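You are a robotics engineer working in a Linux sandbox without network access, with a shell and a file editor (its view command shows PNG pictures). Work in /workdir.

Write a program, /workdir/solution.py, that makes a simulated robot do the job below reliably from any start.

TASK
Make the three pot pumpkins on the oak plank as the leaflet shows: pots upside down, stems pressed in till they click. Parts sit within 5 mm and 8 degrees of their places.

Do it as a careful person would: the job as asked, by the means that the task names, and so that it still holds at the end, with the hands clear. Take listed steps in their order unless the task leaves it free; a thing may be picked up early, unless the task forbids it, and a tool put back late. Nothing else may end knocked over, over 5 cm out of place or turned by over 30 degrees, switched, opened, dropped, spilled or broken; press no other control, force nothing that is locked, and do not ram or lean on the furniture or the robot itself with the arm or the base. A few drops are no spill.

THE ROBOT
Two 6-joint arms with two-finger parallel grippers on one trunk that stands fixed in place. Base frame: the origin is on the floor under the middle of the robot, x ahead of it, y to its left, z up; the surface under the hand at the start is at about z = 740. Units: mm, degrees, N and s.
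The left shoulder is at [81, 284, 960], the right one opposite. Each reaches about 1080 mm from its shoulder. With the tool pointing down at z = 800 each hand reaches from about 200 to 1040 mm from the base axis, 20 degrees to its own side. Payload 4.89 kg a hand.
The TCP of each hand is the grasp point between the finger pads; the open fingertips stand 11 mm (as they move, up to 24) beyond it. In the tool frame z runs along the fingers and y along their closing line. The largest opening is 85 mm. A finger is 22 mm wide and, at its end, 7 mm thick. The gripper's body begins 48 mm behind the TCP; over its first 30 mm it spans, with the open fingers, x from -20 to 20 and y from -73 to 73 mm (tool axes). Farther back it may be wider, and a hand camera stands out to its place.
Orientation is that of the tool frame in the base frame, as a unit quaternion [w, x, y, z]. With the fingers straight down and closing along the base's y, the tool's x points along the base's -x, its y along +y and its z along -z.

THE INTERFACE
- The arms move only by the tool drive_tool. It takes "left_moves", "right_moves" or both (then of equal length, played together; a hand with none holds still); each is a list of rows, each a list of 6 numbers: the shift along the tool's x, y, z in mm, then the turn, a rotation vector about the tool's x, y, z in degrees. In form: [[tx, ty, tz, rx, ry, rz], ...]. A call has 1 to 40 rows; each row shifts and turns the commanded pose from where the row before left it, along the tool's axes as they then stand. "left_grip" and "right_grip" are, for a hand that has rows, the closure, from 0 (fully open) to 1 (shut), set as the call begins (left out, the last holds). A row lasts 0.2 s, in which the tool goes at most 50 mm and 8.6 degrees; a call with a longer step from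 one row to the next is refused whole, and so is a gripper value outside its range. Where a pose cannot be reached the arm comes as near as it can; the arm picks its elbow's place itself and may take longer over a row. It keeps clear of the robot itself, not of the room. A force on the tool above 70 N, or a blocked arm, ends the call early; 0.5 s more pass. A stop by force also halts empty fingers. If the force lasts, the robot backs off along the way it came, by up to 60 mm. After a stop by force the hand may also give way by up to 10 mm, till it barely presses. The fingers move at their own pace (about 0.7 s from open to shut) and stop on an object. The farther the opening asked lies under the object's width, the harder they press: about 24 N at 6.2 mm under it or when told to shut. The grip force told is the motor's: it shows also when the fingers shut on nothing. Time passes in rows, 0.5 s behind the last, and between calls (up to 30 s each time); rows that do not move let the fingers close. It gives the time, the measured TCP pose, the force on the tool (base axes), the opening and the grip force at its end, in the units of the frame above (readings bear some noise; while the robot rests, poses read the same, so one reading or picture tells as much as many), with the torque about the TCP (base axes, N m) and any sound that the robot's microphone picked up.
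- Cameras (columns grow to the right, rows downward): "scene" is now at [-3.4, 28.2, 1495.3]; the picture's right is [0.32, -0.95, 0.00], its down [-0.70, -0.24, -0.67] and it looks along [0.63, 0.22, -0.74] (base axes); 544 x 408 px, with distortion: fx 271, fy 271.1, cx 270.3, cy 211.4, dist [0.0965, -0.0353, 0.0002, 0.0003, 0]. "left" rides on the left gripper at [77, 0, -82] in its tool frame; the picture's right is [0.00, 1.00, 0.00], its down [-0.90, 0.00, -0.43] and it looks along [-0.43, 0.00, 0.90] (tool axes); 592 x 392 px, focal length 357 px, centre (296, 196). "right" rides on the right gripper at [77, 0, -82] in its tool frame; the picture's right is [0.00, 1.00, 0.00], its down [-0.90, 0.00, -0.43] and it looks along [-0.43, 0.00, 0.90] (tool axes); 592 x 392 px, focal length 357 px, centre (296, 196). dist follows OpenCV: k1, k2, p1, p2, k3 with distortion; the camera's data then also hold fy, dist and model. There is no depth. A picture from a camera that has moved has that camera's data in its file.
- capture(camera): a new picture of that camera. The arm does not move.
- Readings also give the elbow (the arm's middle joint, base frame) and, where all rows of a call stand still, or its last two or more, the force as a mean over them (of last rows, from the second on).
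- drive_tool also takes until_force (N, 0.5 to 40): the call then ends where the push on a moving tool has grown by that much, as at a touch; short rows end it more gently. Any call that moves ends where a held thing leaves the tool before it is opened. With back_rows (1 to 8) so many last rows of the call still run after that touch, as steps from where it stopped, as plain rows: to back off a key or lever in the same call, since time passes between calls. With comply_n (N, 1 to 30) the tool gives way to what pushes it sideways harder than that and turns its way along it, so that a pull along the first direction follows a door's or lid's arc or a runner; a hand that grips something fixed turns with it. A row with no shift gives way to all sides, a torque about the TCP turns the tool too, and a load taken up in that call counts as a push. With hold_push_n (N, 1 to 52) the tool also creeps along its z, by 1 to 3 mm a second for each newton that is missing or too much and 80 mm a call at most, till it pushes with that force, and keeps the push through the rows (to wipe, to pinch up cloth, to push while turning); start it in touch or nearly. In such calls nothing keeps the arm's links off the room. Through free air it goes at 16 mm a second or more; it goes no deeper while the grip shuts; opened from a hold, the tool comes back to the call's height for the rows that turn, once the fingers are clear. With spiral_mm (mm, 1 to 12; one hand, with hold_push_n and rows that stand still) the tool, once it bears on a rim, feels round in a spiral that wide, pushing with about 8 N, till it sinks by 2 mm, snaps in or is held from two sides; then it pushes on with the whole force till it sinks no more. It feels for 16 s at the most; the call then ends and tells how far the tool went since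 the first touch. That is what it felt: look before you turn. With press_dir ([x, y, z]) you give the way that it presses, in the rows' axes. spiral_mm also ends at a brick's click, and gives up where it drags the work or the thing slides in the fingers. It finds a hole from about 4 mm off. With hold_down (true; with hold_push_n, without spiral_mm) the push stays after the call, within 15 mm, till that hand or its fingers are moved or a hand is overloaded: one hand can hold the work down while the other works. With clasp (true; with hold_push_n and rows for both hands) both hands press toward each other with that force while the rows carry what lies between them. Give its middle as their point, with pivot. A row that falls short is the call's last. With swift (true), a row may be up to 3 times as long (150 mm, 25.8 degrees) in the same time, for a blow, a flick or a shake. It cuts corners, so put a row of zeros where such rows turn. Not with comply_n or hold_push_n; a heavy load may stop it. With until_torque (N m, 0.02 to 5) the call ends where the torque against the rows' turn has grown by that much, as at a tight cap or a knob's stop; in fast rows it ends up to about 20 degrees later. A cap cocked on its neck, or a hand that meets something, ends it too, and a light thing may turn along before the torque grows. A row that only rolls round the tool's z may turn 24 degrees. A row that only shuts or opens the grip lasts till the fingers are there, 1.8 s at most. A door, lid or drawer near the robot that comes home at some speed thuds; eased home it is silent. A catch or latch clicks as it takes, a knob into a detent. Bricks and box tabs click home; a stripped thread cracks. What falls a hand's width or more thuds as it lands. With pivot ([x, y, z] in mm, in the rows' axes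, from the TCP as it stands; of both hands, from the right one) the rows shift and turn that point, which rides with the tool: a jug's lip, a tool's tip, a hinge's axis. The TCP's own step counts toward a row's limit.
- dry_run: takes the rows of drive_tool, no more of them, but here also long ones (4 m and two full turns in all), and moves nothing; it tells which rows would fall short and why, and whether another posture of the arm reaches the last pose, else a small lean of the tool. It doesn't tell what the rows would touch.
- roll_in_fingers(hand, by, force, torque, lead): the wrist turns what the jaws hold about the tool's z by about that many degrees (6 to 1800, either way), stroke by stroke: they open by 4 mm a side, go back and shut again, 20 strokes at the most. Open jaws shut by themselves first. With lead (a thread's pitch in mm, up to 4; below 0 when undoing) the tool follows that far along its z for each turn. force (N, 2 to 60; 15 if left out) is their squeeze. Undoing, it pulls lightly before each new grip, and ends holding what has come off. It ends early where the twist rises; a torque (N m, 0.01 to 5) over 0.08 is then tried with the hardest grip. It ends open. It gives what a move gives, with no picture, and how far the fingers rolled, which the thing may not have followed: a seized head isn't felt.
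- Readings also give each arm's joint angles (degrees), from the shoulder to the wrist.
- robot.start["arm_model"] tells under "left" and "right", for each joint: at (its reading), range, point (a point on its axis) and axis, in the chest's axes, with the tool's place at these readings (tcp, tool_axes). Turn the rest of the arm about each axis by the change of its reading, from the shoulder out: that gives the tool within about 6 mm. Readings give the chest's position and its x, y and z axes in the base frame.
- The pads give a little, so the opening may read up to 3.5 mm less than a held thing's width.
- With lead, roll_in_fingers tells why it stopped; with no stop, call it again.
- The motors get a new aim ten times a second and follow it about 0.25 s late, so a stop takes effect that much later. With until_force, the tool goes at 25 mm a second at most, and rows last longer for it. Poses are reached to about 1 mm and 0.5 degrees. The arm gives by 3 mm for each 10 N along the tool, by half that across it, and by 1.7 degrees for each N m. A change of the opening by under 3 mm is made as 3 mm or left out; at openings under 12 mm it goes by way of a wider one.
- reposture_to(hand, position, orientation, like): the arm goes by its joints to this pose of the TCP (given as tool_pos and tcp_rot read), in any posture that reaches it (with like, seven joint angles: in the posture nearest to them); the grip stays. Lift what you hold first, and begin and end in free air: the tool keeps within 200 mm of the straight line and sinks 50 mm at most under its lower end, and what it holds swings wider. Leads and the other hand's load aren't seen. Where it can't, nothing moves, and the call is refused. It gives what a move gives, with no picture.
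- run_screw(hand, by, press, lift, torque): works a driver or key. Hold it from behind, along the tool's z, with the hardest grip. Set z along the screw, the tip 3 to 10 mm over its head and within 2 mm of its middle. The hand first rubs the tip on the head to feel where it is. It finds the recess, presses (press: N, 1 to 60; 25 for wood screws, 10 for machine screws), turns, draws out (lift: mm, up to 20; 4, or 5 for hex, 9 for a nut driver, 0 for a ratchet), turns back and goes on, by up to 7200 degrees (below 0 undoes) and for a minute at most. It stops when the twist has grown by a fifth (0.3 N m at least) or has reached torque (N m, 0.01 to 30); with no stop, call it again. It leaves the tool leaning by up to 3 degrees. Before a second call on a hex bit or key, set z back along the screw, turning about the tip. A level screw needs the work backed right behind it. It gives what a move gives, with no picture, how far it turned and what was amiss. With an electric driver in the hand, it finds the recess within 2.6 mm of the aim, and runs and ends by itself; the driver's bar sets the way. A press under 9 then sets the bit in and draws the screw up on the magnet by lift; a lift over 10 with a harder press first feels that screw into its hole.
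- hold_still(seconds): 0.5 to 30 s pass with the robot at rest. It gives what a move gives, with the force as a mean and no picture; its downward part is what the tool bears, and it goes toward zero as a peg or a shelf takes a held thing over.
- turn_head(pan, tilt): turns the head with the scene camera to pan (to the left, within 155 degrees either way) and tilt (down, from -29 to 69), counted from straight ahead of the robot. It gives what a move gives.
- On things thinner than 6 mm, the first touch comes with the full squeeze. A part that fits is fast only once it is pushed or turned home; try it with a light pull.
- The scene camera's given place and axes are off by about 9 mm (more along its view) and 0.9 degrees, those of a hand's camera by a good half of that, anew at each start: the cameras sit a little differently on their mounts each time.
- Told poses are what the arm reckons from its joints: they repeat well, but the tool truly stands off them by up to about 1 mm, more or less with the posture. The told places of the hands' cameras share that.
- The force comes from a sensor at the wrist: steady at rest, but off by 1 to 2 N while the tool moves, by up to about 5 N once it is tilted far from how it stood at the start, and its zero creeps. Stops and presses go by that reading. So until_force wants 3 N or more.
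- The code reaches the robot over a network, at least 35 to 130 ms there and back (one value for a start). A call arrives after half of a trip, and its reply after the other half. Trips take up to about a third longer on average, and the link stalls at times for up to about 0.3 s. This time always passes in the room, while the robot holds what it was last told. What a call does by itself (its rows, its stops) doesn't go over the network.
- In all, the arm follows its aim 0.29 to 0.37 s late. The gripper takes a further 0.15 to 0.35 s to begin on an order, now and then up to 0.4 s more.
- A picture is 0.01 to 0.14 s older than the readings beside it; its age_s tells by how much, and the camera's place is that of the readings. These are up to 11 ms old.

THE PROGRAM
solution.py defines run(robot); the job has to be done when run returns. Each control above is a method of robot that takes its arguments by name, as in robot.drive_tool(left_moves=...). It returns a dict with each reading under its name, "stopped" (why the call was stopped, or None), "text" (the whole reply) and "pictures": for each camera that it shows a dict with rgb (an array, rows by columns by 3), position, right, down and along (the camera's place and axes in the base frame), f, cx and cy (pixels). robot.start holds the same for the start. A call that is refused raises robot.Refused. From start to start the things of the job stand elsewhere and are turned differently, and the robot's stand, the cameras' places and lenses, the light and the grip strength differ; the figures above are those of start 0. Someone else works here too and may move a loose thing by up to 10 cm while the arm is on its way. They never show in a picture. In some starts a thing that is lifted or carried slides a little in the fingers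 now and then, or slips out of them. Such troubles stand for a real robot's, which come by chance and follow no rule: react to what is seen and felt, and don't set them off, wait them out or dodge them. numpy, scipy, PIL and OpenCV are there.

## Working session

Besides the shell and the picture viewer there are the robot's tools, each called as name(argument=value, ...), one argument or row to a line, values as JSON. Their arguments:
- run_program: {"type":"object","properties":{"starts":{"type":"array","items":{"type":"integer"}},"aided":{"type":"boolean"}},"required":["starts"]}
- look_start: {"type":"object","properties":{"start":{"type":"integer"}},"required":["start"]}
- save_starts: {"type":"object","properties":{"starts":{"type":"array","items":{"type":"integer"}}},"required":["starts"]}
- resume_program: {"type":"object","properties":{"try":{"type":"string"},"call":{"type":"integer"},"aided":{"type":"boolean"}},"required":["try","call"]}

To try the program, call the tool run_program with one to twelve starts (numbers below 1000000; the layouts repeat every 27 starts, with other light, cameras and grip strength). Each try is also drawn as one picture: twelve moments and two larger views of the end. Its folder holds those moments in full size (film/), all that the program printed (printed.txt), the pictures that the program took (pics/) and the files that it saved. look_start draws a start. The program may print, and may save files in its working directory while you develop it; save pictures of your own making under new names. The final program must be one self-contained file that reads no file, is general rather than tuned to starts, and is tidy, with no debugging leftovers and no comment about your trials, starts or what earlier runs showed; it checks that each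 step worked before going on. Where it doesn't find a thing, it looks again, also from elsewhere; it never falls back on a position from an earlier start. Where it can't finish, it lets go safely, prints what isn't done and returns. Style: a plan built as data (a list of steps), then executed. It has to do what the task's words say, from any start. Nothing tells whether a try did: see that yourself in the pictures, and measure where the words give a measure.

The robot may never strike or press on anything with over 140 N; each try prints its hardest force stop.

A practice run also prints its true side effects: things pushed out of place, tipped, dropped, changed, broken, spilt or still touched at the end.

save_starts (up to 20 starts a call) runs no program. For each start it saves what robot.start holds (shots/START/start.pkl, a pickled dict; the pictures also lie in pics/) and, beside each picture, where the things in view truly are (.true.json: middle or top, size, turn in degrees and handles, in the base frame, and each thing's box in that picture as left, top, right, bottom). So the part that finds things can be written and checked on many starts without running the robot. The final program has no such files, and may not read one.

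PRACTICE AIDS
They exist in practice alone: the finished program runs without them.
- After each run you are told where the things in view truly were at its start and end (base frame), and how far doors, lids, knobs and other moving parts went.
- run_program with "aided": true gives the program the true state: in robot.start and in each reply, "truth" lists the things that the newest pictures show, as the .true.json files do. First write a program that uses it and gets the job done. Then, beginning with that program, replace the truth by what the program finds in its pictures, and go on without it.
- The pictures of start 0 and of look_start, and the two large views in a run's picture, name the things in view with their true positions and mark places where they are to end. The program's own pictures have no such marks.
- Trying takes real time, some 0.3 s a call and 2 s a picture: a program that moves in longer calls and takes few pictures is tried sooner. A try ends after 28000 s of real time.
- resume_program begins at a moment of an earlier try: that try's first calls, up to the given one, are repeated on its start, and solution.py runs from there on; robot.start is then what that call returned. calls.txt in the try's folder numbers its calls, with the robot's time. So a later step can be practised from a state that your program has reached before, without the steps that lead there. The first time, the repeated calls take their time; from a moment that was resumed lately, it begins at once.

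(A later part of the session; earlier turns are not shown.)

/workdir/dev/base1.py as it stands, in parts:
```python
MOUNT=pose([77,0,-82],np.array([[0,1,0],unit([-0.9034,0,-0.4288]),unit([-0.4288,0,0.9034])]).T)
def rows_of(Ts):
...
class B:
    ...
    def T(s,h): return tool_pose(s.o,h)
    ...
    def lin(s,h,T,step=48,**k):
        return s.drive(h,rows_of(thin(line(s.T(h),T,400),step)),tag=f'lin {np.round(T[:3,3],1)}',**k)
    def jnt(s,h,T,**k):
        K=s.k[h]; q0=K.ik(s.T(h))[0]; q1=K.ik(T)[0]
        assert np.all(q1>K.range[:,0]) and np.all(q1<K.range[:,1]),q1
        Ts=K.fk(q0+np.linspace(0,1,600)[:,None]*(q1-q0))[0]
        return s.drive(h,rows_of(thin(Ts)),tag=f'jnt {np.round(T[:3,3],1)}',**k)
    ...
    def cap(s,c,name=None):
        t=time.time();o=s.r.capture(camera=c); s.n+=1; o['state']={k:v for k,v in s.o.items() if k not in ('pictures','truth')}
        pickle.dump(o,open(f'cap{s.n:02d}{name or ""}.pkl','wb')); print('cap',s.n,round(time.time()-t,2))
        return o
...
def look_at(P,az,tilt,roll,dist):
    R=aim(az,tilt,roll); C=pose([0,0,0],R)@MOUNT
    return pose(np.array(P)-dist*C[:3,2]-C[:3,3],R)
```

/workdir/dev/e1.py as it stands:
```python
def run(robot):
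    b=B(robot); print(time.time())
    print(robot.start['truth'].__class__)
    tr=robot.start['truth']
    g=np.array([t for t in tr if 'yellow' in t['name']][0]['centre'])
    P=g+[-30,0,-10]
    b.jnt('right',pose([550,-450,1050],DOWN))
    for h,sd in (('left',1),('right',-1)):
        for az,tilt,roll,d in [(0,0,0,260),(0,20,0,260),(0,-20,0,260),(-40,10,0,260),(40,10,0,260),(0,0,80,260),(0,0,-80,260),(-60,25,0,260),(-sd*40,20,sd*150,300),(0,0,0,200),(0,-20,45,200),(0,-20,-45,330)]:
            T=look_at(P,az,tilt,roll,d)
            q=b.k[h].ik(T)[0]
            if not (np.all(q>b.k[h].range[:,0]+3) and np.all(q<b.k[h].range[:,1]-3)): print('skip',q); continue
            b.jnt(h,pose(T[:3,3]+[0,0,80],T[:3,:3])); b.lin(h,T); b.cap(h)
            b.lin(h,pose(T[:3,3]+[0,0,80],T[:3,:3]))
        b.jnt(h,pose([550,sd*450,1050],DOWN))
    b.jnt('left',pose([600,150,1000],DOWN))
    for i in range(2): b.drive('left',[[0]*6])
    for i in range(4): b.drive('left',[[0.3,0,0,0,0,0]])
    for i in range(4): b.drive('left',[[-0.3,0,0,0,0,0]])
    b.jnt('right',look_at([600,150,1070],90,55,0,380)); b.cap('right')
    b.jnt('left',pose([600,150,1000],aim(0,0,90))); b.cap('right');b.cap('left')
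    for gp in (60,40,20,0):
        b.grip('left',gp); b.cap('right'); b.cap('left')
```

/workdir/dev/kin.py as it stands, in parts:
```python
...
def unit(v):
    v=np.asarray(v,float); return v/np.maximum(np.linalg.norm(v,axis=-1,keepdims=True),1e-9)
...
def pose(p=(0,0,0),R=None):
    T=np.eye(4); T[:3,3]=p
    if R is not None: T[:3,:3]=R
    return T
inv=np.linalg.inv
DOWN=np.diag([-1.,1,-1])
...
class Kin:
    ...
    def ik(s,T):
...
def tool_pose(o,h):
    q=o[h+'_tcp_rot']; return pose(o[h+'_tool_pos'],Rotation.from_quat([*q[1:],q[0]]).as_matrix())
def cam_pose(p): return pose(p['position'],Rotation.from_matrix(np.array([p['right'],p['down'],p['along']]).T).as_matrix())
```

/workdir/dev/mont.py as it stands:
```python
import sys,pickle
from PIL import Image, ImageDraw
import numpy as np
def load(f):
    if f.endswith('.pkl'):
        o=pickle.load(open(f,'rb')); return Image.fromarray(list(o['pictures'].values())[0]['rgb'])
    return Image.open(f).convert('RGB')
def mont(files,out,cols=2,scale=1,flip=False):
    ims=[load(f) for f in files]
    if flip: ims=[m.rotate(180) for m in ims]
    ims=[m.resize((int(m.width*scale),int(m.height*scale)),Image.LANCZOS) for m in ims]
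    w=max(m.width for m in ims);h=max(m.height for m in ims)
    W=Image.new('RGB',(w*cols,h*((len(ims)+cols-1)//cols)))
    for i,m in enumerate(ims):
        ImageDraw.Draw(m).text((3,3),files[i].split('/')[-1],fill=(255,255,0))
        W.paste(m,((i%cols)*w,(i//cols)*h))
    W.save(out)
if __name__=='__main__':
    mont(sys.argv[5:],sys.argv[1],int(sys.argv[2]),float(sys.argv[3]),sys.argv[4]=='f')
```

```bash
cd /workdir; ls runs; for d in runs/*start0 runs/*start20; do head -1 $d/printed.txt | cut -c1-50; done; tail -42 $(ls -d runs/*start0 | tail -1)/printed.txt | cut -c1-200
```

```text
002_start1
004_start0
005_start0
006_start0
006_start20
go left [ 760  200 1020] -> [759.8, 200.2, 1020.5]
go left [800 200 950] -> [799.1, 200.5, 950.3] Non
1798372364.9002934
1798372364.8508105
jnt [644.6  94.9 980.6] left 7 [644.4, 94.6, 980.5] None [ 16.2  21.2  91.9 122.4  86.5 -23. ] F [0.5, -0.2, 0.6] [0.07, 0.06, 0.02] gap 85.2 0.0 2.26 16.8 []
lin [644.6  94.9 900.6] left 2 [645.0, 95.0, 900.7] None [ 15.9  26.4  97.3 132.6  85.6 -23.9] F [-0.1, -0.1, 0.7] [0.05, 0.0, 0.05] gap 85.2 0.1 2.52 18.0 []
cap 4 1.86
lin [644.6  94.9 980.6] left 2 [643.8, 94.6, 980.2] None [ 16.1  21.1  92.1 122.6  85.9 -23.7] F [-0.3, -0.2, 0.3] [0.05, -0.08, 0.02] gap 85.2 0.0 1.41 19.2 []
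jnt [644.6  17.1 980.6] left 10 [644.7, 16.9, 980.8] None [ 26.9  30.1  77.  110.9  99.4  66.6] F [-0.5, 0.3, 0.7] [-0.06, -0.09, 0.01] gap 85.2 0.1 2.87 21.9 []
lin [644.6  17.1 900.6] left 2 [644.4, 16.7, 900.5] None [ 26.8  34.2  83.  121.2  99.   66.6] F [-0.4, 0.3, 0.7] [-0.04, -0.08, 0.02] gap 85.2 0.1 2.36 23.1 []
cap 5 1.37
lin [644.6  17.1 980.6] left 2 [644.6, 18.0, 980.6] None [ 26.7  29.9  77.3 111.3  99.   66.5] F [-0.7, 0.1, 0.6] [-0.02, -0.13, -0.01] gap 85.2 0.0 1.34 24.3 []
jnt [685.   90.  988.9] left 15 [686.0, 88.9, 989.3] None [ 17.1  30.3  73.8 104.4  90.3 -63.4] F [0.3, 0.0, 0.2] [0.01, 0.02, 0.02] gap 85.2 0.1 4.23 28.1 []
lin [685.   90.  908.9] left 2 [684.1, 90.3, 908.8] None [ 16.9  33.9  80.5 114.2  90.1 -63. ] F [0.0, -0.1, 0.8] [0.0, -0.01, 0.01] gap 85.2 0.0 2.6 29.2 []
cap 6 1.41
lin [685.   90.  988.9] left 2 [685.4, 90.5, 989.0] None [ 16.9  30.2  74.1 104.4  90.1 -63. ] F [-0.1, 0.0, 0.0] [0.01, -0.04, 0.01] gap 85.2 0.1 1.67 30.4 []
jnt [685.   22.  988.9] left 20 [684.9, 22.0, 989.5] None [ 22.   35.   66.3 101.4  89.8 101.8] F [0.1, 0.4, 0.8] [-0.04, 0.03, 0.03] gap 85.2 0.0 5.25 35.2 []
lin [685.   22.  908.9] left 2 [684.7, 22.3, 908.9] None [ 22.   38.3  73.1 111.3  89.9 101.8] F [0.0, -0.2, 0.4] [0.03, 0.0, 0.03] gap 85.2 0.2 2.61 36.3 []
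cap 7 1.36
lin [685.   22.  988.9] left 2 [684.8, 21.5, 988.6] None [ 22.2  35.2  66.  101.   90.2 102.5] F [-0.6, 0.0, 0.0] [0.01, -0.08, 0.0] gap 85.2 0.0 1.37 37.5 []
jnt [643.1 139.  960. ] left 18 [643.2, 139.5, 959.9] None [  6.1  17.1 106.  138.4  70.  -51.3] F [0.9, -0.2, 0.6] [0.11, 0.13, 0.03] gap 85.2 0.1 4.95 41.9 []
lin [643.1 139.  880. ] left 2 [643.9, 138.1, 879.8] None [  6.3  24.3 110.2 149.8  70.1 -51.1] F [0.7, -0.3, 1.3] [0.14, 0.12, 0.03] gap 85.2 0.1 2.68 43.1 []
cap 8 1.77
lin [643.1 139.  960. ] left 2 [642.7, 140.0, 960.1] None [  6.1  16.9 106.2 138.7  70.  -51.2] F [0.7, -0.1, 0.5] [0.08, 0.1, -0.01] gap 85.2 0.0 1.37 44.3 []
skip [  13.73608761   25.50381051   94.86772091  138.4480009    81.29505573
 -174.87662741]
jnt [682.2  56.  934.7] left 8 [682.6, 55.2, 934.6] None [ 19.6  34.3  75.8 110.3  89.8  19.8] F [-0.1, 0.5, 0.3] [-0.06, 0.0, -0.01] gap 85.2 0.0 3.08 46.6 []
lin [682.2  56.  854.7] left 2 [681.1, 57.0, 855.4] None [ 19.6  38.9  80.5 119.1  89.9  19.2] F [0.2, 0.1, 0.7] [-0.02, 0.01, 0.02] gap 85.2 0.2 1.45 47.8 []
cap 9 2.25
lin [682.2  56.  934.7] left 2 [682.2, 56.0, 934.0] None [ 19.7  34.4  75.7 110.2  90.2  19.9] F [0.1, -0.2, 0.1] [0.02, 0.01, 0.0] gap 85.2 0.0 1.4 49.0 []
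jnt [718.9  62.2 930.8] left 7 [719.5, 61.5, 931.0] None [ 16.4  50.7  44.9  76.3  84.3 -29.6] F [0.5, -0.7, 0.0] [0.06, 0.12, -0.06] gap 85.2 0.0 2.47 51.1 []
lin [718.9  62.2 850.8] left 2 [719.4, 62.9, 850.9] None [ 16.3  53.2  52.1  85.9  84.3 -29.6] F [0.9, -0.7, 0.0] [0.09, 0.15, -0.05] gap 85.2 0.1 1.58 52.3 []
cap 10 1.25
lin [718.9  62.2 930.8] left 2 [718.0, 61.4, 930.3] None [ 16.5  50.4  45.4  76.7  84.4 -29.9] F [0.6, -0.6, -0.7] [0.07, 0.19, -0.08] gap 85.2 0.1 1.8 53.5 []
Traceback (most recent call last):
  File "solution.py", line 114, in run
    b.jnt(h,pose(T[:3,3]+[0,0,80],T[:3,:3])); b.lin(h,T); b.cap(h)
    ~~~~~^^^^^^^^^^^^^^^^^^^^^^^^^^^^^^^^^^^
  File "solution.py", line 90, in jnt
    assert np.all(q1>K.range[:,0]) and np.all(q1<K.range[:,1]),q1
           ^^^^^^^^^^^^^^^^^^^^^^^^^^^^^^^^^^^^^^^^^^^^^^^^^^^
AssertionError: [19.74059279         nan         nan         nan 83.36629641 63.63461879]
```

```bash
cd /workdir; python3 - <<'E'
s=open('dev/base1.py').read()
s="_log=open('log.txt','w')\nimport builtins\ndef print(*a): builtins.print(*a,file=_log,flush=True)\n"+s
open('dev/base1.py','w').write(s)
s=open('dev/e1.py').read()
s=s.replace("""            q=b.k[h].ik(T)[0]
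""","""            q=b.k[h].ik([T,pose(T[:3,3]+[0,0,80],T[:3,:3])])
""").replace("b.jnt(h,pose(T[:3,3]+[0,0,80],T[:3,:3])); b.lin(h,T); b.cap(h)\n            b.lin(h,pose(T[:3,3]+[0,0,80],T[:3,:3]))","b.jnt(h,T); b.cap(h)")
s=s.replace("(-sd*40,20,sd*150,300)","(-sd*40,20,sd*120,300)")
open('dev/e1.py','w').write(s)
E
cat dev/kin.py dev/base1.py dev/e1.py > solution.py
```

```text
(no output)
```

run_program(
  starts=[0,20,25,2],
  aided=true,
)

```text
start 0: the program ran to its end; ended at 103 s after 73 calls; force stops 0; side effects: none; picture: runs/007_start0/film.png
truly, at the start (base frame, mm): oak display plank middle [848.0, 180.0, 752.0], turned -90.0 degrees; large pumpkin pot middle [674.0, 566.0, 790.0], turned -90.0 degrees; burlap collar middle [625.0, 146.0, 761.0], turned -90.0 degrees; green maple leaf middle [721.0, 146.0, 766.0], turned -90.0 degrees; middle pumpkin pot middle [674.0, 456.0, 784.0], turned -90.0 degrees; burlap collar middle [625.0, 56.0, 761.0], turned -90.0 degrees; yellow maple leaf middle [721.0, 56.0, 766.0], turned -90.0 degrees; little pumpkin pot middle [673.0, 359.0, 778.0], turned -90.0 degrees; burlap collar middle [624.0, -34.0, 761.0], turned -90.0 degrees; red maple leaf middle [721.0, -34.0, 766.0], turned -90.0 degrees; birch twig stem middle [629.0, -156.0, 758.0], turned 60.0 degrees; cork stem middle [788.0, -131.0, 751.0], turned -157.0 degrees; green knob stem middle [782.0, -67.0, 752.0], turned -84.0 degrees; pumpkin parts board middle [672.0, 231.0, 755.0], turned -90.0 degrees; cabinet handle middle [855.0, 475.0, 758.0], turned -78.0 degrees; burlap square middle [867.0, -102.0, 741.0], its own corners [[805.0, -52.0, 740.0], [820.0, -161.0, 740.0], [928.0, -150.0, 741.0], [914.0,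 -42.0, 741.0]], 100% lying open
truly, at the end (base frame, mm): oak display plank middle [848.0, 180.0, 752.0], turned -90.0 degrees; large pumpkin pot middle [674.0, 566.0, 790.0], turned -90.0 degrees; burlap collar middle [625.0, 146.0, 761.0], turned -90.0 degrees; green maple leaf middle [721.0, 146.0, 766.0], turned -90.0 degrees; middle pumpkin pot middle [674.0, 456.0, 784.0], turned -90.0 degrees; burlap collar middle [625.0, 56.0, 761.0], turned -90.0 degrees; yellow maple leaf middle [721.0, 56.0, 766.0], turned -90.0 degrees; little pumpkin pot middle [673.0, 359.0, 778.0], turned -90.0 degrees; burlap collar middle [624.0, -34.0, 761.0], turned -90.0 degrees; red maple leaf middle [721.0, -34.0, 766.0], turned -90.0 degrees; birch twig stem middle [629.0, -156.0, 758.0], turned 60.0 degrees; cork stem middle [788.0, -131.0, 751.0], turned -157.0 degrees; green knob stem middle [782.0, -67.0, 752.0], turned -84.0 degrees; pumpkin parts board middle [672.0, 231.0, 755.0], turned -90.0 degrees; pot pumpkin leaflet middle [1002.0, 195.0, 860.0], turned -90.0 degrees; burlap square middle [867.0, -102.0, 741.0], its own corners [[805.0, -52.0, 740.0], [820.0, -161.0, 740.0], [928.0, -150.0, 741.0], [914.0, -42.0, 741.0]], 100% lying open

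start 20: the program ran to its end; ended at 101 s after 73 calls; force stops 0; side effects: none; picture: runs/007_start20/film.png
truly, at the start (base frame, mm): oak display plank middle [848.0, 230.0, 752.0], turned -90.0 degrees; large pumpkin pot middle [675.0, 565.0, 790.0], turned -90.0 degrees; burlap collar middle [628.0, 145.0, 761.0], turned -90.0 degrees; green maple leaf middle [724.0, 145.0, 766.0], turned -90.0 degrees; middle pumpkin pot middle [675.0, 455.0, 784.0], turned -90.0 degrees; burlap collar middle [628.0, 55.0, 761.0], turned -90.0 degrees; yellow maple leaf middle [724.0, 55.0, 766.0], turned -90.0 degrees; little pumpkin pot middle [675.0, 358.0, 778.0], turned -90.0 degrees; burlap collar middle [628.0, -35.0, 761.0], turned -90.0 degrees; red maple leaf middle [724.0, -35.0, 766.0], turned -90.0 degrees; birch twig stem middle [563.0, -51.0, 749.0], turned 11.0 degrees; cork stem middle [806.0, -126.0, 751.0], turned 160.0 degrees; green knob stem middle [567.0, -105.0, 752.0], turned 154.0 degrees; pumpkin parts board middle [675.0, 230.0, 755.0], turned -90.0 degrees; cabinet handle middle [855.0, 525.0, 758.0], turned -78.0 degrees; burlap square middle [867.0, -52.0, 741.0], its own corners [[805.0, -2.0, 740.0], [820.0, -111.0, 740.0], [928.0, -100.0, 741.0], [914.0, 8.0, 741.0]], 100% lying open
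truly, at the end (base frame, mm): oak display plank middle [848.0, 230.0, 752.0], turned -90.0 degrees; large pumpkin pot middle [675.0, 565.0, 790.0], turned -90.0 degrees; burlap collar middle [628.0, 145.0, 761.0], turned -90.0 degrees; green maple leaf middle [724.0, 145.0, 766.0], turned -90.0 degrees; middle pumpkin pot middle [675.0, 455.0, 784.0], turned -90.0 degrees; burlap collar middle [628.0, 55.0, 761.0], turned -90.0 degrees; yellow maple leaf middle [724.0, 55.0, 766.0], turned -90.0 degrees; little pumpkin pot middle [675.0, 358.0, 778.0], turned -90.0 degrees; burlap collar middle [628.0, -35.0, 761.0], turned -90.0 degrees; red maple leaf middle [724.0, -35.0, 766.0], turned -90.0 degrees; birch twig stem middle [563.0, -51.0, 749.0], turned 11.0 degrees; cork stem middle [806.0, -126.0, 751.0], turned 160.0 degrees; green knob stem middle [567.0, -105.0, 752.0], turned 154.0 degrees; pumpkin parts board middle [675.0, 230.0, 755.0], turned -90.0 degrees; burlap square middle [867.0, -52.0, 741.0], its own corners [[805.0, -2.0, 740.0], [820.0, -111.0, 740.0], [928.0, -100.0, 741.0], [914.0, 8.0, 741.0]], 100% lying open; pot pumpkin leaflet middle [1002.0, 245.0, 860.0], turned -90.0 degrees

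start 25: the program ran to its end; ended at 104 s after 77 calls; force stops 0; side effects: none; picture: runs/007_start25/film.png
truly, at the start (base frame, mm): oak display plank middle [798.0, 130.0, 752.0], turned -90.0 degrees; large pumpkin pot middle [625.0, 465.0, 790.0], turned -90.0 degrees; burlap collar middle [578.0, 45.0, 761.0], turned -90.0 degrees; green maple leaf middle [674.0, 45.0, 766.0], turned -90.0 degrees; middle pumpkin pot middle [625.0, 355.0, 784.0], turned -90.0 degrees; burlap collar middle [578.0, -45.0, 761.0], turned -90.0 degrees; yellow maple leaf middle [674.0, -45.0, 766.0], turned -90.0 degrees; little pumpkin pot middle [625.0, 258.0, 778.0], turned -90.0 degrees; burlap collar middle [578.0, -135.0, 761.0], turned -90.0 degrees; red maple leaf middle [674.0, -135.0, 766.0], turned -90.0 degrees; birch twig stem middle [718.0, -238.0, 758.0], turned -54.0 degrees; cork stem middle [506.0, -172.0, 753.0], turned -128.0 degrees; green knob stem middle [679.0, -307.0, 752.0], turned -109.0 degrees; pumpkin parts board middle [625.0, 130.0, 755.0], turned -90.0 degrees; burlap square middle [817.0, -152.0, 741.0], its own corners [[755.0, -102.0, 740.0], [770.0, -211.0, 740.0], [878.0, -200.0, 741.0], [864.0, -92.0, 741.0]], 100% lying open
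truly, at the end (base frame, mm): oak display plank middle [798.0, 130.0, 752.0], turned -90.0 degrees; large pumpkin pot middle [625.0, 465.0, 790.0], turned -90.0 degrees; burlap collar middle [578.0, 45.0, 761.0], turned -90.0 degrees; green maple leaf middle [674.0, 45.0, 766.0], turned -90.0 degrees; middle pumpkin pot middle [625.0, 355.0, 784.0], turned -90.0 degrees; burlap collar middle [578.0, -45.0, 761.0], turned -90.0 degrees; yellow maple leaf middle [674.0, -45.0, 766.0], turned -90.0 degrees; little pumpkin pot middle [625.0, 258.0, 778.0], turned -90.0 degrees; burlap collar middle [578.0, -135.0, 761.0], turned -90.0 degrees; red maple leaf middle [674.0, -135.0, 766.0], turned -90.0 degrees; birch twig stem middle [718.0, -238.0, 758.0], turned -54.0 degrees; cork stem middle [506.0, -172.0, 753.0], turned -128.0 degrees; green knob stem middle [679.0, -307.0, 752.0], turned -109.0 degrees; pumpkin parts board middle [625.0, 130.0, 755.0], turned -90.0 degrees; pot pumpkin leaflet middle [952.0, 145.0, 860.0], turned -90.0 degrees; cabinet handle middle [805.0, 425.0, 758.0], turned -78.0 degrees

start 2: the program ran to its end; ended at 110 s after 79 calls; force stops 0; side effects: none; picture: runs/007_start2/film.png
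truly, at the start (base frame, mm): oak display plank middle [798.0, 180.0, 752.0], turned -90.0 degrees; large pumpkin pot middle [609.0, 526.0, 790.0], turned -89.0 degrees; burlap collar middle [571.0, 105.0, 761.0], turned -89.0 degrees; green maple leaf middle [668.0, 107.0, 766.0], turned -89.0 degrees; middle pumpkin pot middle [611.0, 416.0, 784.0], turned -89.0 degrees; burlap collar middle [573.0, 15.0, 761.0], turned -89.0 degrees; yellow maple leaf middle [670.0, 17.0, 766.0], turned -89.0 degrees; little pumpkin pot middle [613.0, 319.0, 778.0], turned -89.0 degrees; burlap collar middle [575.0, -75.0, 761.0], turned -89.0 degrees; red maple leaf middle [672.0, -73.0, 766.0], turned -89.0 degrees; birch twig stem middle [513.0, -222.0, 749.0], turned 91.0 degrees; cork stem middle [607.0, -247.0, 751.0], turned 108.0 degrees; green knob stem middle [702.0, -284.0, 752.0], turned -129.0 degrees; burlap square middle [817.0, -102.0, 741.0], its own corners [[755.0, -52.0, 740.0], [770.0, -161.0, 740.0], [878.0, -150.0, 741.0], [864.0, -42.0, 741.0]], 100% lying open; cabinet handle middle [805.0, 475.0, 758.0], turned -78.0 degrees; pumpkin parts board middle [616.0, 191.0, 755.0], turned -89.0 degrees
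truly, at the end (base frame, mm): oak display plank middle [798.0, 180.0, 752.0], turned -90.0 degrees; large pumpkin pot middle [609.0, 526.0, 790.0], turned -89.0 degrees; burlap collar middle [571.0, 105.0, 761.0], turned -89.0 degrees; green maple leaf middle [668.0, 107.0, 766.0], turned -89.0 degrees; middle pumpkin pot middle [611.0, 416.0, 784.0], turned -89.0 degrees; burlap collar middle [573.0, 15.0, 761.0], turned -89.0 degrees; yellow maple leaf middle [670.0, 17.0, 766.0], turned -89.0 degrees; little pumpkin pot middle [613.0, 319.0, 778.0], turned -89.0 degrees; burlap collar middle [575.0, -75.0, 761.0], turned -89.0 degrees; red maple leaf middle [672.0, -73.0, 766.0], turned -89.0 degrees; birch twig stem middle [513.0, -222.0, 749.0], turned 91.0 degrees; cork stem middle [607.0, -247.0, 751.0], turned 108.0 degrees; green knob stem middle [702.0, -284.0, 752.0], turned -129.0 degrees; pumpkin parts board middle [616.0, 191.0, 755.0], turned -89.0 degrees; pot pumpkin leaflet middle [952.0, 195.0, 860.0], turned -90.0 degrees; burlap square middle [817.0, -102.0, 741.0], its own corners [[755.0, -52.0, 740.0], [770.0, -161.0, 740.0], [878.0, -150.0, 741.0], [864.0, -42.0, 741.0]], 100% lying open
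```

```bash
cd /workdir; for d in runs/007*; do head -1 $d/log.txt | cut -c1-50; done; tail -32 runs/007_start0/log.txt | cut -c1-170
```

```text
1798372549.6944647
1798372549.2885568
1798372549.4221094
1798372549.4055643
  -25.11363345]
 [ 21.05374145          nan          nan          nan  82.94231911
  -25.11363345]]
jnt [ 550. -450. 1050.] right 14 [548.3, -449.6, 1051.1] None [-19.2  -1.3 104.8 103.4  90.2 -18.9] F [0.4, 0.3, 0.1] [-0.01, 0.08, -0.01] gap 85.2 0.0 3.43 78.5 []
jnt [ 600.  150. 1000.] left 7 [599.9, 150.3, 1000.1] None [ 13.7  16.1  92.8 108.8  90.   13.5] F [0.0, 0.7, 0.2] [-0.06, -0.01, 0.0] gap 85.2 0.1 2.96 80.8 []
 left 1 [600.0, 150.6, 1000.0] None [ 13.7  16.1  92.7 108.8  90.1  13.6] F [0.2, 0.8, 0.3] [-0.08, 0.02, -0.01] gap 85.2 0.0 2.3 81.7 []
 left 1 [600.0, 150.6, 1000.1] None [ 13.7  16.1  92.7 108.8  90.1  13.6] F [0.0, 0.5, 0.5] [-0.05, 0.0, 0.0] gap 85.2 0.1 1.5 82.7 []
 left 1 [600.0, 150.6, 1000.1] None [ 13.7  16.1  92.7 108.8  90.1  13.6] F [0.0, 0.6, 0.3] [-0.05, 0.0, -0.01] gap 85.2 0.0 1.18 83.6 []
 left 1 [600.0, 150.6, 1000.1] None [ 13.7  16.1  92.7 108.8  90.1  13.6] F [0.1, 0.7, 0.3] [-0.07, 0.01, 0.0] gap 85.2 0.0 1.09 84.6 []
 left 1 [599.2, 150.1, 999.7] None [ 13.8  16.   92.8 108.8  90.1  13.6] F [0.1, 0.6, 0.3] [-0.06, 0.03, 0.01] gap 85.2 0.0 1.02 85.5 []
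 left 1 [599.3, 150.2, 999.7] None [ 13.8  16.   92.8 108.8  90.1  13.6] F [0.2, 0.7, 0.3] [-0.07, 0.04, 0.01] gap 85.2 0.0 1.32 86.5 []
 left 1 [599.3, 150.2, 999.7] None [ 13.8  16.   92.8 108.8  90.1  13.6] F [0.2, 0.6, 0.4] [-0.06, 0.04, 0.02] gap 85.2 0.1 2.34 87.4 []
 left 1 [599.3, 150.2, 999.7] None [ 13.8  16.   92.8 108.8  90.1  13.6] F [0.1, 0.7, 0.4] [-0.07, 0.03, 0.01] gap 85.2 0.0 1.01 88.4 []
 left 1 [600.4, 150.4, 1000.0] None [ 13.7  16.1  92.7 108.8  90.1  13.6] F [0.2, 0.4, 0.3] [-0.03, 0.03, 0.03] gap 85.2 0.0 1.39 89.4 []
 left 1 [600.3, 150.4, 1000.0] None [ 13.7  16.1  92.7 108.8  90.1  13.6] F [0.0, 0.3, 0.1] [-0.02, 0.01, 0.02] gap 85.2 0.1 1.0 90.5 []
jnt [ 600.  -113.3 1149.5] right 13 [599.5, -113.6, 1150.1] None [ -2.8   7.1  95.5  98.3  35.1 -95.1] F [-0.4, -1.7, 0.1] [0.22, 0.02, -0.04] gap 85.2 0.1 3.71 93.8 []
cap 22 2.83
jnt [ 600.  150. 1000.] left 11 [600.4, 150.4, 1000.0] None [ 13.7  16.1  92.7 108.7  90.  -76. ] F [0.0, 0.5, 0.2] [-0.08, -0.02, 0.01] gap 85.2 0.0 3.1 96.8 []
cap 23 1.56
cap 24 1.2
grip 60 left 1 [600.4, 150.4, 1000.0] None [ 13.7  16.1  92.7 108.7  90.  -76. ] F [0.1, 0.6, 0.3] [-0.09, 0.0, 0.0] gap 60.5 0.2 2.07 98.5 []
cap 25 1.65
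cap 26 1.33
grip 40 left 1 [600.4, 150.4, 1000.0] None [ 13.7  16.1  92.7 108.7  90.  -76. ] F [0.2, 0.5, 0.3] [-0.07, 0.01, 0.0] gap 40.4 0.1 1.41 100.0 []
cap 27 2.71
cap 28 1.55
grip 20 left 1 [600.4, 150.4, 1000.0] None [ 13.7  16.1  92.7 108.7  90.  -76. ] F [0.3, 0.6, 0.2] [-0.09, 0.02, 0.0] gap 20.4 0.1 2.06 101.5 []
cap 29 1.65
cap 30 1.2
grip 0 left 1 [600.4, 150.4, 1000.0] None [ 13.7  16.1  92.7 108.7  90.  -76. ] F [0.1, 0.5, 0.2] [-0.07, 0.0, 0.01] gap 0.0 18.0 1.99 103.1 []
cap 31 1.72
cap 32 1.27
```

```bash
cd /workdir; python3 dev/mont.py pics/a.png 2 1.3 n runs/007_start0/cap2[23].pkl runs/007_start0/cap31.pkl runs/007_start0/cap2[48].pkl runs/007_start0/cap32.pkl
cat > dev/he.py <<'E'
import sys,glob; sys.path.insert(0,'dev')
from kin import *
from scipy.optimize import least_squares
np.set_printoptions(precision=2,suppress=True,linewidth=160)
def delta(x): return pose(x[:3],Rotation.from_rotvec(x[3:6],degrees=True).as_matrix())
def calib(run,h,fitf=False):
    V=[]
    for f in sorted(glob.glob(f'{run}/cap*.pkl')):
        o=pickle.load(open(f,'rb'))
        if h in o['pictures']:
            C=cam_pose(o['pictures'][h])
            if C[2,3]<1080 and C[2,2]<-.5: V.append((o,C))
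    M=np.array([inv(tool_pose(o['state'],h))@C for o,C in V])
    print('mount',M[:,:3,3].mean(0),M[:,:3,3].std(0),len(V))
    sift=cv2.SIFT_create(contrastThreshold=0.015); F=[]
    for o,C in V:
        g=cv2.cvtColor(o['pictures'][h]['rgb'],cv2.COLOR_RGB2GRAY); g=cv2.resize(g,None,fx=2,fy=2,interpolation=cv2.INTER_CUBIC)
        k,d=sift.detectAndCompute(g,None); F.append(((np.array([p.pt for p in k])-.25-.5)/2+.5,d))
    pairs=[]
    for i in range(len(V)):
        for j in range(i):
            m=[a for a,b in cv2.BFMatcher().knnMatch(F[i][1],F[j][1],k=2) if a.distance<.75*b.distance]
            pairs+=[(i,j,*F[i][0][a.queryIdx],*F[j][0][a.trainIdx]) for a in m]
    P=np.array(pairs); I=P[:,0].astype(int);J=P[:,1].astype(int); Cs=np.array([C for o,C in V])
    def res(x,full=False):
        f=357.2+(x[6] if fitf else 0)
        C=Cs@delta(x)
        a=unit(np.einsum('nij,nj->ni',C[I,:3,:3],np.c_[(P[:,2:4]-[296,196])/f,np.ones(len(P))]))
        b=unit(np.einsum('nij,nj->ni',C[J,:3,:3],np.c_[(P[:,4:6]-[296,196])/f,np.ones(len(P))]))
        n=np.cross(a,b); t=C[J,:3,3]-C[I,:3,3]; nn=np.linalg.norm(n,axis=1)
        e=(t*n).sum(1)/nn
        if full:
            s=(np.cross(t,b)*n).sum(1)/nn**2; return e,C[I,:3,3]+s[:,None]*a,nn
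        return e
    x=np.zeros(7)
    for th in (12,3,1.5):
        e,Q,nn=res(x,True); ok=(abs(e)<th)&(Q[:,2]>725)&(Q[:,2]<900)&(nn>.12)
        r=least_squares(lambda x:res(x)[ok],x,loss='soft_l1',f_scale=.3); x=r.x
    print(run,h,ok.sum(),x,np.median(abs(r.fun)).round(3))
    return x
if __name__=='__main__':
    out={}
    for s in (0,2,20,25):
        for h in ('left','right'): out[s,h]=calib(f'runs/007_start{s}',h); calib(f'runs/007_start{s}',h,True)
    pickle.dump(out,open('dev/he.pkl','wb'))
E
python3 dev/he.py
```

```text
mount [ 77.12  -0.22 -81.52] [0.23 0.21 0.27] 11
runs/007_start0 left 2452 [ 0.63 -2.69 -8.1  -0.43  0.39 -0.15  0.  ] 0.246
mount [ 77.12  -0.22 -81.52] [0.23 0.21 0.27] 11
runs/007_start0 left 2446 [ 0.61 -2.81 -8.08 -0.45  0.39 -0.15  1.27] 0.247
mount [ 76.53   0.03 -81.34] [0.36 0.43 0.16] 10
runs/007_start0 right 1857 [ -1.83  -2.52 -10.93  -0.19  -0.25   0.82   0.  ] 0.23
mount [ 76.53   0.03 -81.34] [0.36 0.43 0.16] 10
runs/007_start0 right 1857 [ -1.84  -2.58 -10.97  -0.21  -0.25   0.82   0.49] 0.227
mount [ 76.8    0.19 -81.53] [0.38 0.23 0.26] 12
runs/007_start2 left 3153 [-1.86 -0.82 -7.04 -0.55  0.48  0.03  0.  ] 0.233
mount [ 76.8    0.19 -81.53] [0.38 0.23 0.26] 12
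runs/007_start2 left 3155 [-1.91 -0.86 -7.19 -0.56  0.49  0.03  1.56] 0.226
mount [ 77.13  -0.29 -81.3 ] [0.33 0.36 0.2 ] 12
runs/007_start2 right 2831 [ 3.   -3.53 -5.   -0.37 -0.05 -0.16  0.  ] 0.246
mount [ 77.13  -0.29 -81.3 ] [0.33 0.36 0.2 ] 12
runs/007_start2 right 2829 [ 3.   -3.52 -4.98 -0.36 -0.05 -0.16 -0.24] 0.244
mount [ 76.97  -0.23 -81.67] [0.24 0.25 0.17] 11
runs/007_start20 left 3687 [-2.91 -1.91  3.01  0.2   0.48 -0.23  0.  ] 0.227
mount [ 76.97  -0.23 -81.67] [0.24 0.25 0.17] 11
runs/007_start20 left 3688 [-2.9  -1.79  3.09  0.23  0.48 -0.25 -2.  ] 0.22
mount [ 76.76   0.11 -81.33] [0.27 0.28 0.17] 10
runs/007_start20 right 2361 [-1.07  4.94  6.82 -0.3  -0.27 -0.17  0.  ] 0.244
mount [ 76.76   0.11 -81.33] [0.27 0.28 0.17] 10
runs/007_start20 right 2358 [-1.07  5.02  7.03 -0.28 -0.27 -0.17 -1.01] 0.239
mount [ 76.6   -0.01 -81.57] [0.28 0.46 0.17] 11
runs/007_start25 left 4007 [ 4.81 -4.56 -3.61  0.34  0.4  -0.29  0.  ] 0.212
mount [ 76.6   -0.01 -81.57] [0.28 0.46 0.17] 11
runs/007_start25 left 4007 [ 4.81 -4.54 -3.6   0.34  0.4  -0.29 -0.25] 0.211
mount [ 77.25  -0.01 -81.29] [0.39 0.44 0.28] 12
runs/007_start25 right 4743 [-0.7  -0.41 -0.26  0.42  0.39 -0.11  0.  ] 0.22
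mount [ 77.25  -0.01 -81.29] [0.39 0.44 0.28] 12
runs/007_start25 right 4745 [-0.73 -0.35 -0.18  0.44  0.4  -0.12 -0.87] 0.218
```

View /workdir/pics/a.png

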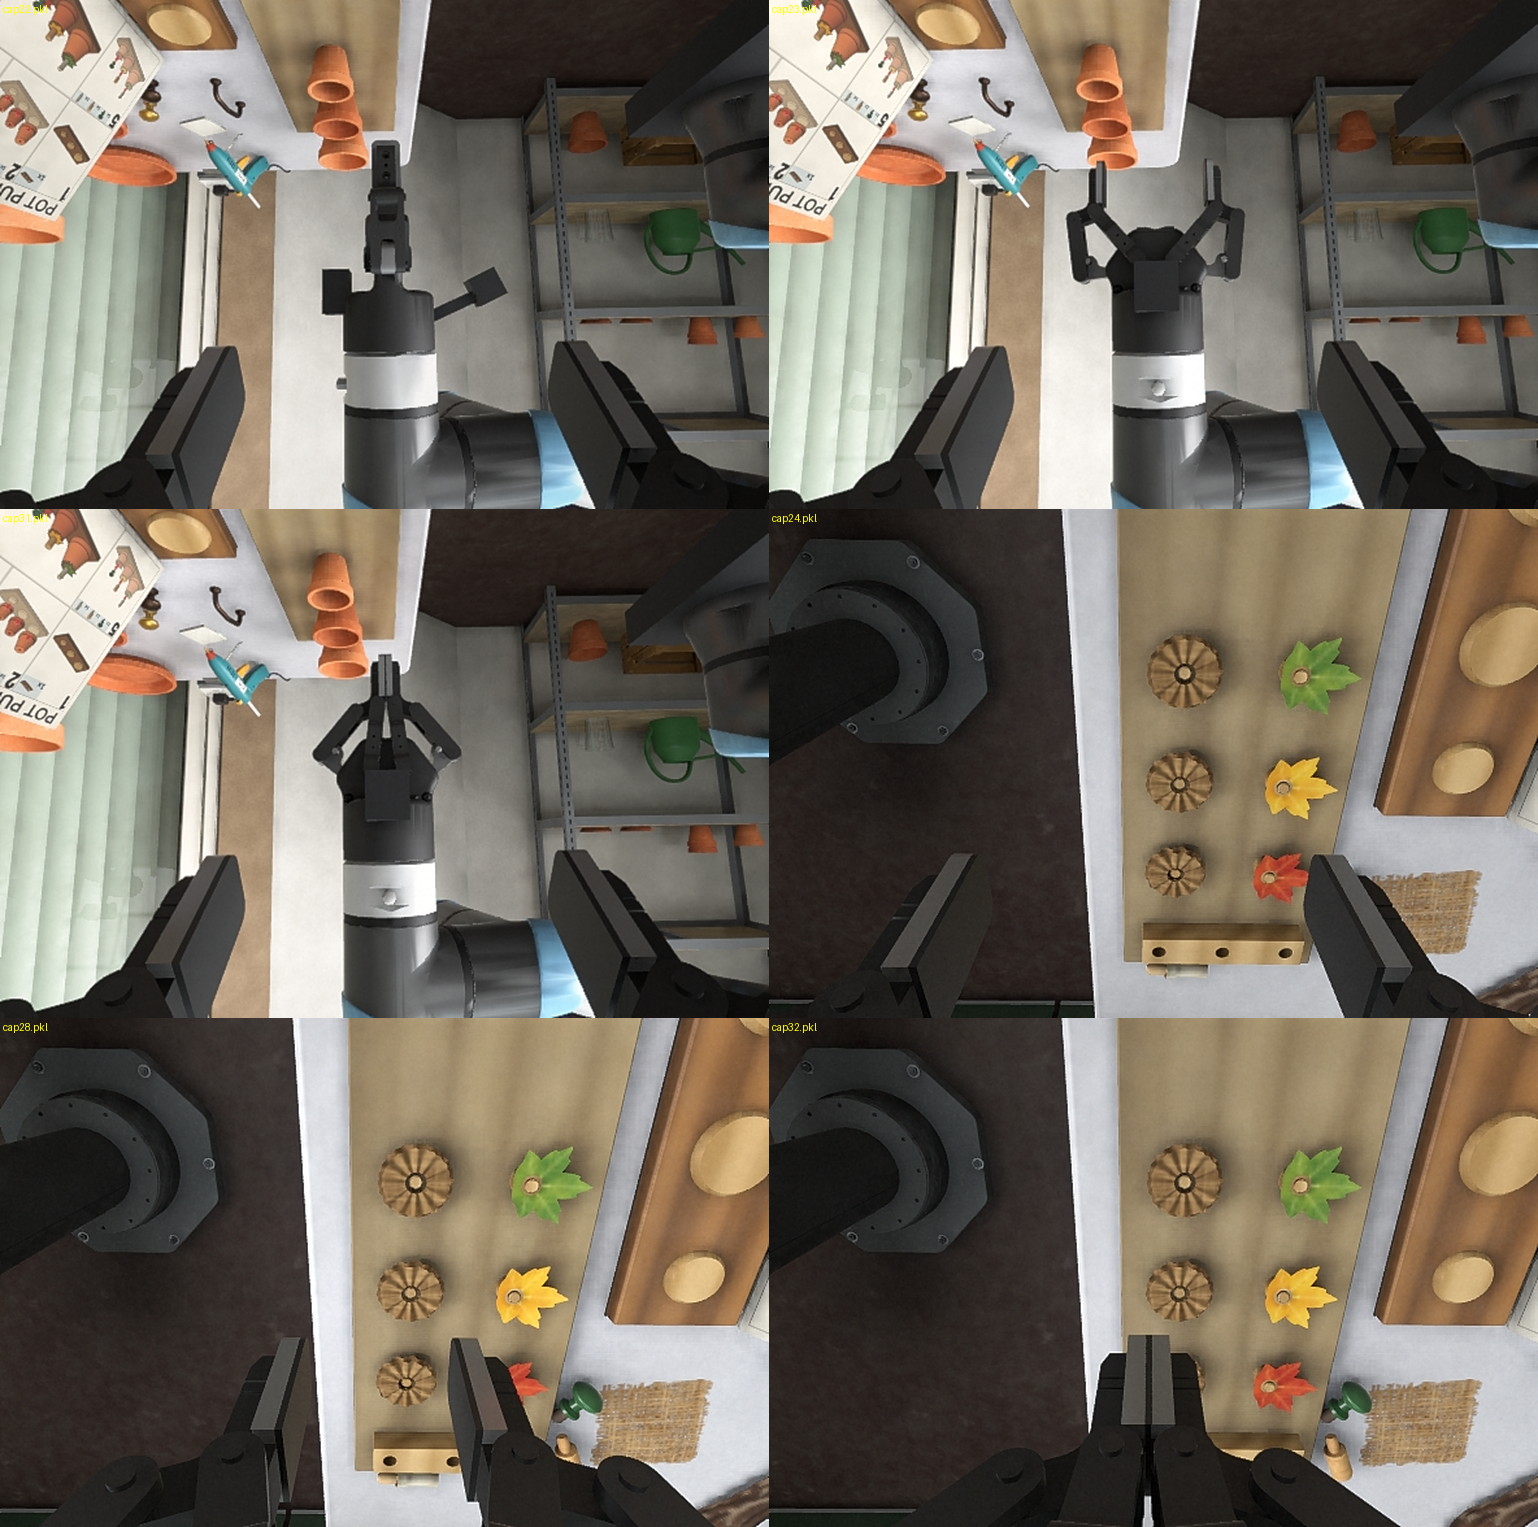

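```bash
cd /workdir; sed -i 's/MOUNT=pose(\[77,0,-82\]/MOUNT=pose([76.85,0,-81.45]/' dev/base1.py; cat > dev/e1.py <<'E'
def run(robot):
    b=B(robot)
    def view(h,P,az,tilt,roll,d,name,up=70):
        T=look_at(P,az,tilt,roll,d); U=pose(T[:3,3]+[0,0,up],T[:3,:3])
        q=b.k[h].ik([T,U])
        if not (np.all(q>b.k[h].range[:,0]+3) and np.all(q<b.k[h].range[:,1]-3)): print('skip',name,q[0].round()); return
        b.jnt(h,U); b.lin(h,T); b.cap(h,name); b.lin(h,U)
    b.jnt('right',pose([550,-450,1050],DOWN))
    for y,n in ((566,'L'),(456,'M'),(359,'S')):
        view('left',[674,y,765],0,55,0,230,'pot'+n,up=90)
        view('left',[674,y,820],0,-25,0,210,'pot'+n,up=40)
    view('left',[721,146,766],0,-25,0,150,'leaf')
    view('left',[721,146,760],-60,45,0,175,'leaf')
    view('left',[721,146,750],0,35,0,165,'leaf')
    view('left',[625,146,761],0,-25,0,150,'collar')
    view('left',[625,146,735],0,55,0,180,'collar')
    view('left',[848,225,765],-10,40,180,220,'plank')
    view('left',[848,125,765],0,40,180,220,'plank')
    view('left',[848,225,745],0,35,0,200,'plank')
    view('left',[848,125,745],0,35,0,200,'plank')
    b.jnt('left',pose([550,450,1050],DOWN))
    for P,n in (([788,-131,751],'cork'),([782,-67,752],'knob'),([629,-156,758],'birch'),([672,-124,771],'rack')):
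        view('right',P,0,-25,0,160,n,up=40)
        view('right',P,80,20,0,170,n,up=40)
        view('right',P,20,20,0,170,n,up=40)
E
cat dev/kin.py dev/base1.py dev/e1.py > solution.py
```

```text
(no output)
```

run_program(
  starts=[0],
)

```text
start 0: the program ran to its end; ended at 124 s after 98 calls; force stops 0; side effects: pumpkin pot large on the floor; picture: runs/008_start0/film.png
truly, at the start (base frame, mm): oak display plank middle [848.0, 180.0, 752.0], turned -90.0 degrees; large pumpkin pot middle [674.0, 566.0, 790.0], turned -90.0 degrees; burlap collar middle [625.0, 146.0, 761.0], turned -90.0 degrees; green maple leaf middle [721.0, 146.0, 766.0], turned -90.0 degrees; middle pumpkin pot middle [674.0, 456.0, 784.0], turned -90.0 degrees; burlap collar middle [625.0, 56.0, 761.0], turned -90.0 degrees; yellow maple leaf middle [721.0, 56.0, 766.0], turned -90.0 degrees; little pumpkin pot middle [673.0, 359.0, 778.0], turned -90.0 degrees; burlap collar middle [624.0, -34.0, 761.0], turned -90.0 degrees; red maple leaf middle [721.0, -34.0, 766.0], turned -90.0 degrees; birch twig stem middle [629.0, -156.0, 758.0], turned 60.0 degrees; cork stem middle [788.0, -131.0, 751.0], turned -157.0 degrees; green knob stem middle [782.0, -67.0, 752.0], turned -84.0 degrees; pumpkin parts board middle [672.0, 231.0, 755.0], turned -90.0 degrees; cabinet handle middle [855.0, 475.0, 758.0], turned -78.0 degrees; burlap square middle [867.0, -102.0, 741.0], its own corners [[805.0, -52.0, 740.0], [820.0, -161.0, 740.0], [928.0, -150.0, 741.0], [914.0, -42.0, 741.0]], 100% lying open
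truly, at the end (base frame, mm): oak display plank middle [848.0, 180.0, 752.0], turned -90.0 degrees; burlap collar middle [625.0, 146.0, 761.0], turned -90.0 degrees; green maple leaf middle [721.0, 146.0, 766.0], turned -90.0 degrees; middle pumpkin pot middle [674.0, 456.0, 784.0], turned -90.0 degrees; burlap collar middle [625.0, 56.0, 761.0], turned -90.0 degrees; yellow maple leaf middle [721.0, 56.0, 766.0], turned -90.0 degrees; little pumpkin pot middle [673.0, 359.0, 778.0], turned -90.0 degrees; burlap collar middle [624.0, -34.0, 761.0], turned -90.0 degrees; red maple leaf middle [721.0, -34.0, 766.0], turned -90.0 degrees; birch twig stem middle [629.0, -156.0, 758.0], turned 60.0 degrees; cork stem middle [788.0, -131.0, 751.0], turned -157.0 degrees; green knob stem middle [782.0, -67.0, 752.0], turned -84.0 degrees; burlap square middle [867.0, -102.0, 741.0], its own corners [[805.0, -52.0, 740.0], [820.0, -161.0, 740.0], [928.0, -150.0, 741.0], [914.0, -42.0, 741.0]], 100% lying open; pumpkin parts board middle [672.0, 231.0, 755.0], turned -90.0 degrees; long palm husk middle [1080.0, -165.0, 753.0], turned -137.0 degrees; cabinet handle middle [855.0, 475.0, 758.0], turned -78.0 degrees
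truly, parts that move: glue gun switch slides from 0 (shut) to 12 (open) mm: 0 at the start, 0 to 0 on the way, 0 at the end
```

```bash
cd /workdir; ls runs/008*/; grep -c . runs/008*/log.txt; grep skip runs/008*/log.txt; python3 dev/mont.py pics/a.png 3 1 f runs/008*/cap0*.pkl runs/008*/cap1[0-5]*.pkl
```

```text
calls.txt
cap01potL.pkl
cap02potL.pkl
cap03potM.pkl
cap04potM.pkl
cap05potS.pkl
cap06potS.pkl
cap07leaf.pkl
cap08leaf.pkl
cap09leaf.pkl
cap10collar.pkl
cap11collar.pkl
cap12plank.pkl
cap13plank.pkl
cap14plank.pkl
cap15cork.pkl
cap16cork.pkl
cap17knob.pkl
cap18knob.pkl
cap19birch.pkl
cap20birch.pkl
cap21birch.pkl
cap22rack.pkl
cap23rack.pkl
cap24rack.pkl
film
film.png
log.txt
pics
printed.txt
solution.py
101
skip plank [  2.  38. 104. 182.  85. 174.]
skip cork [10. nan nan nan 86.  9.]
skip knob [14. nan nan nan 84. 13.]
```

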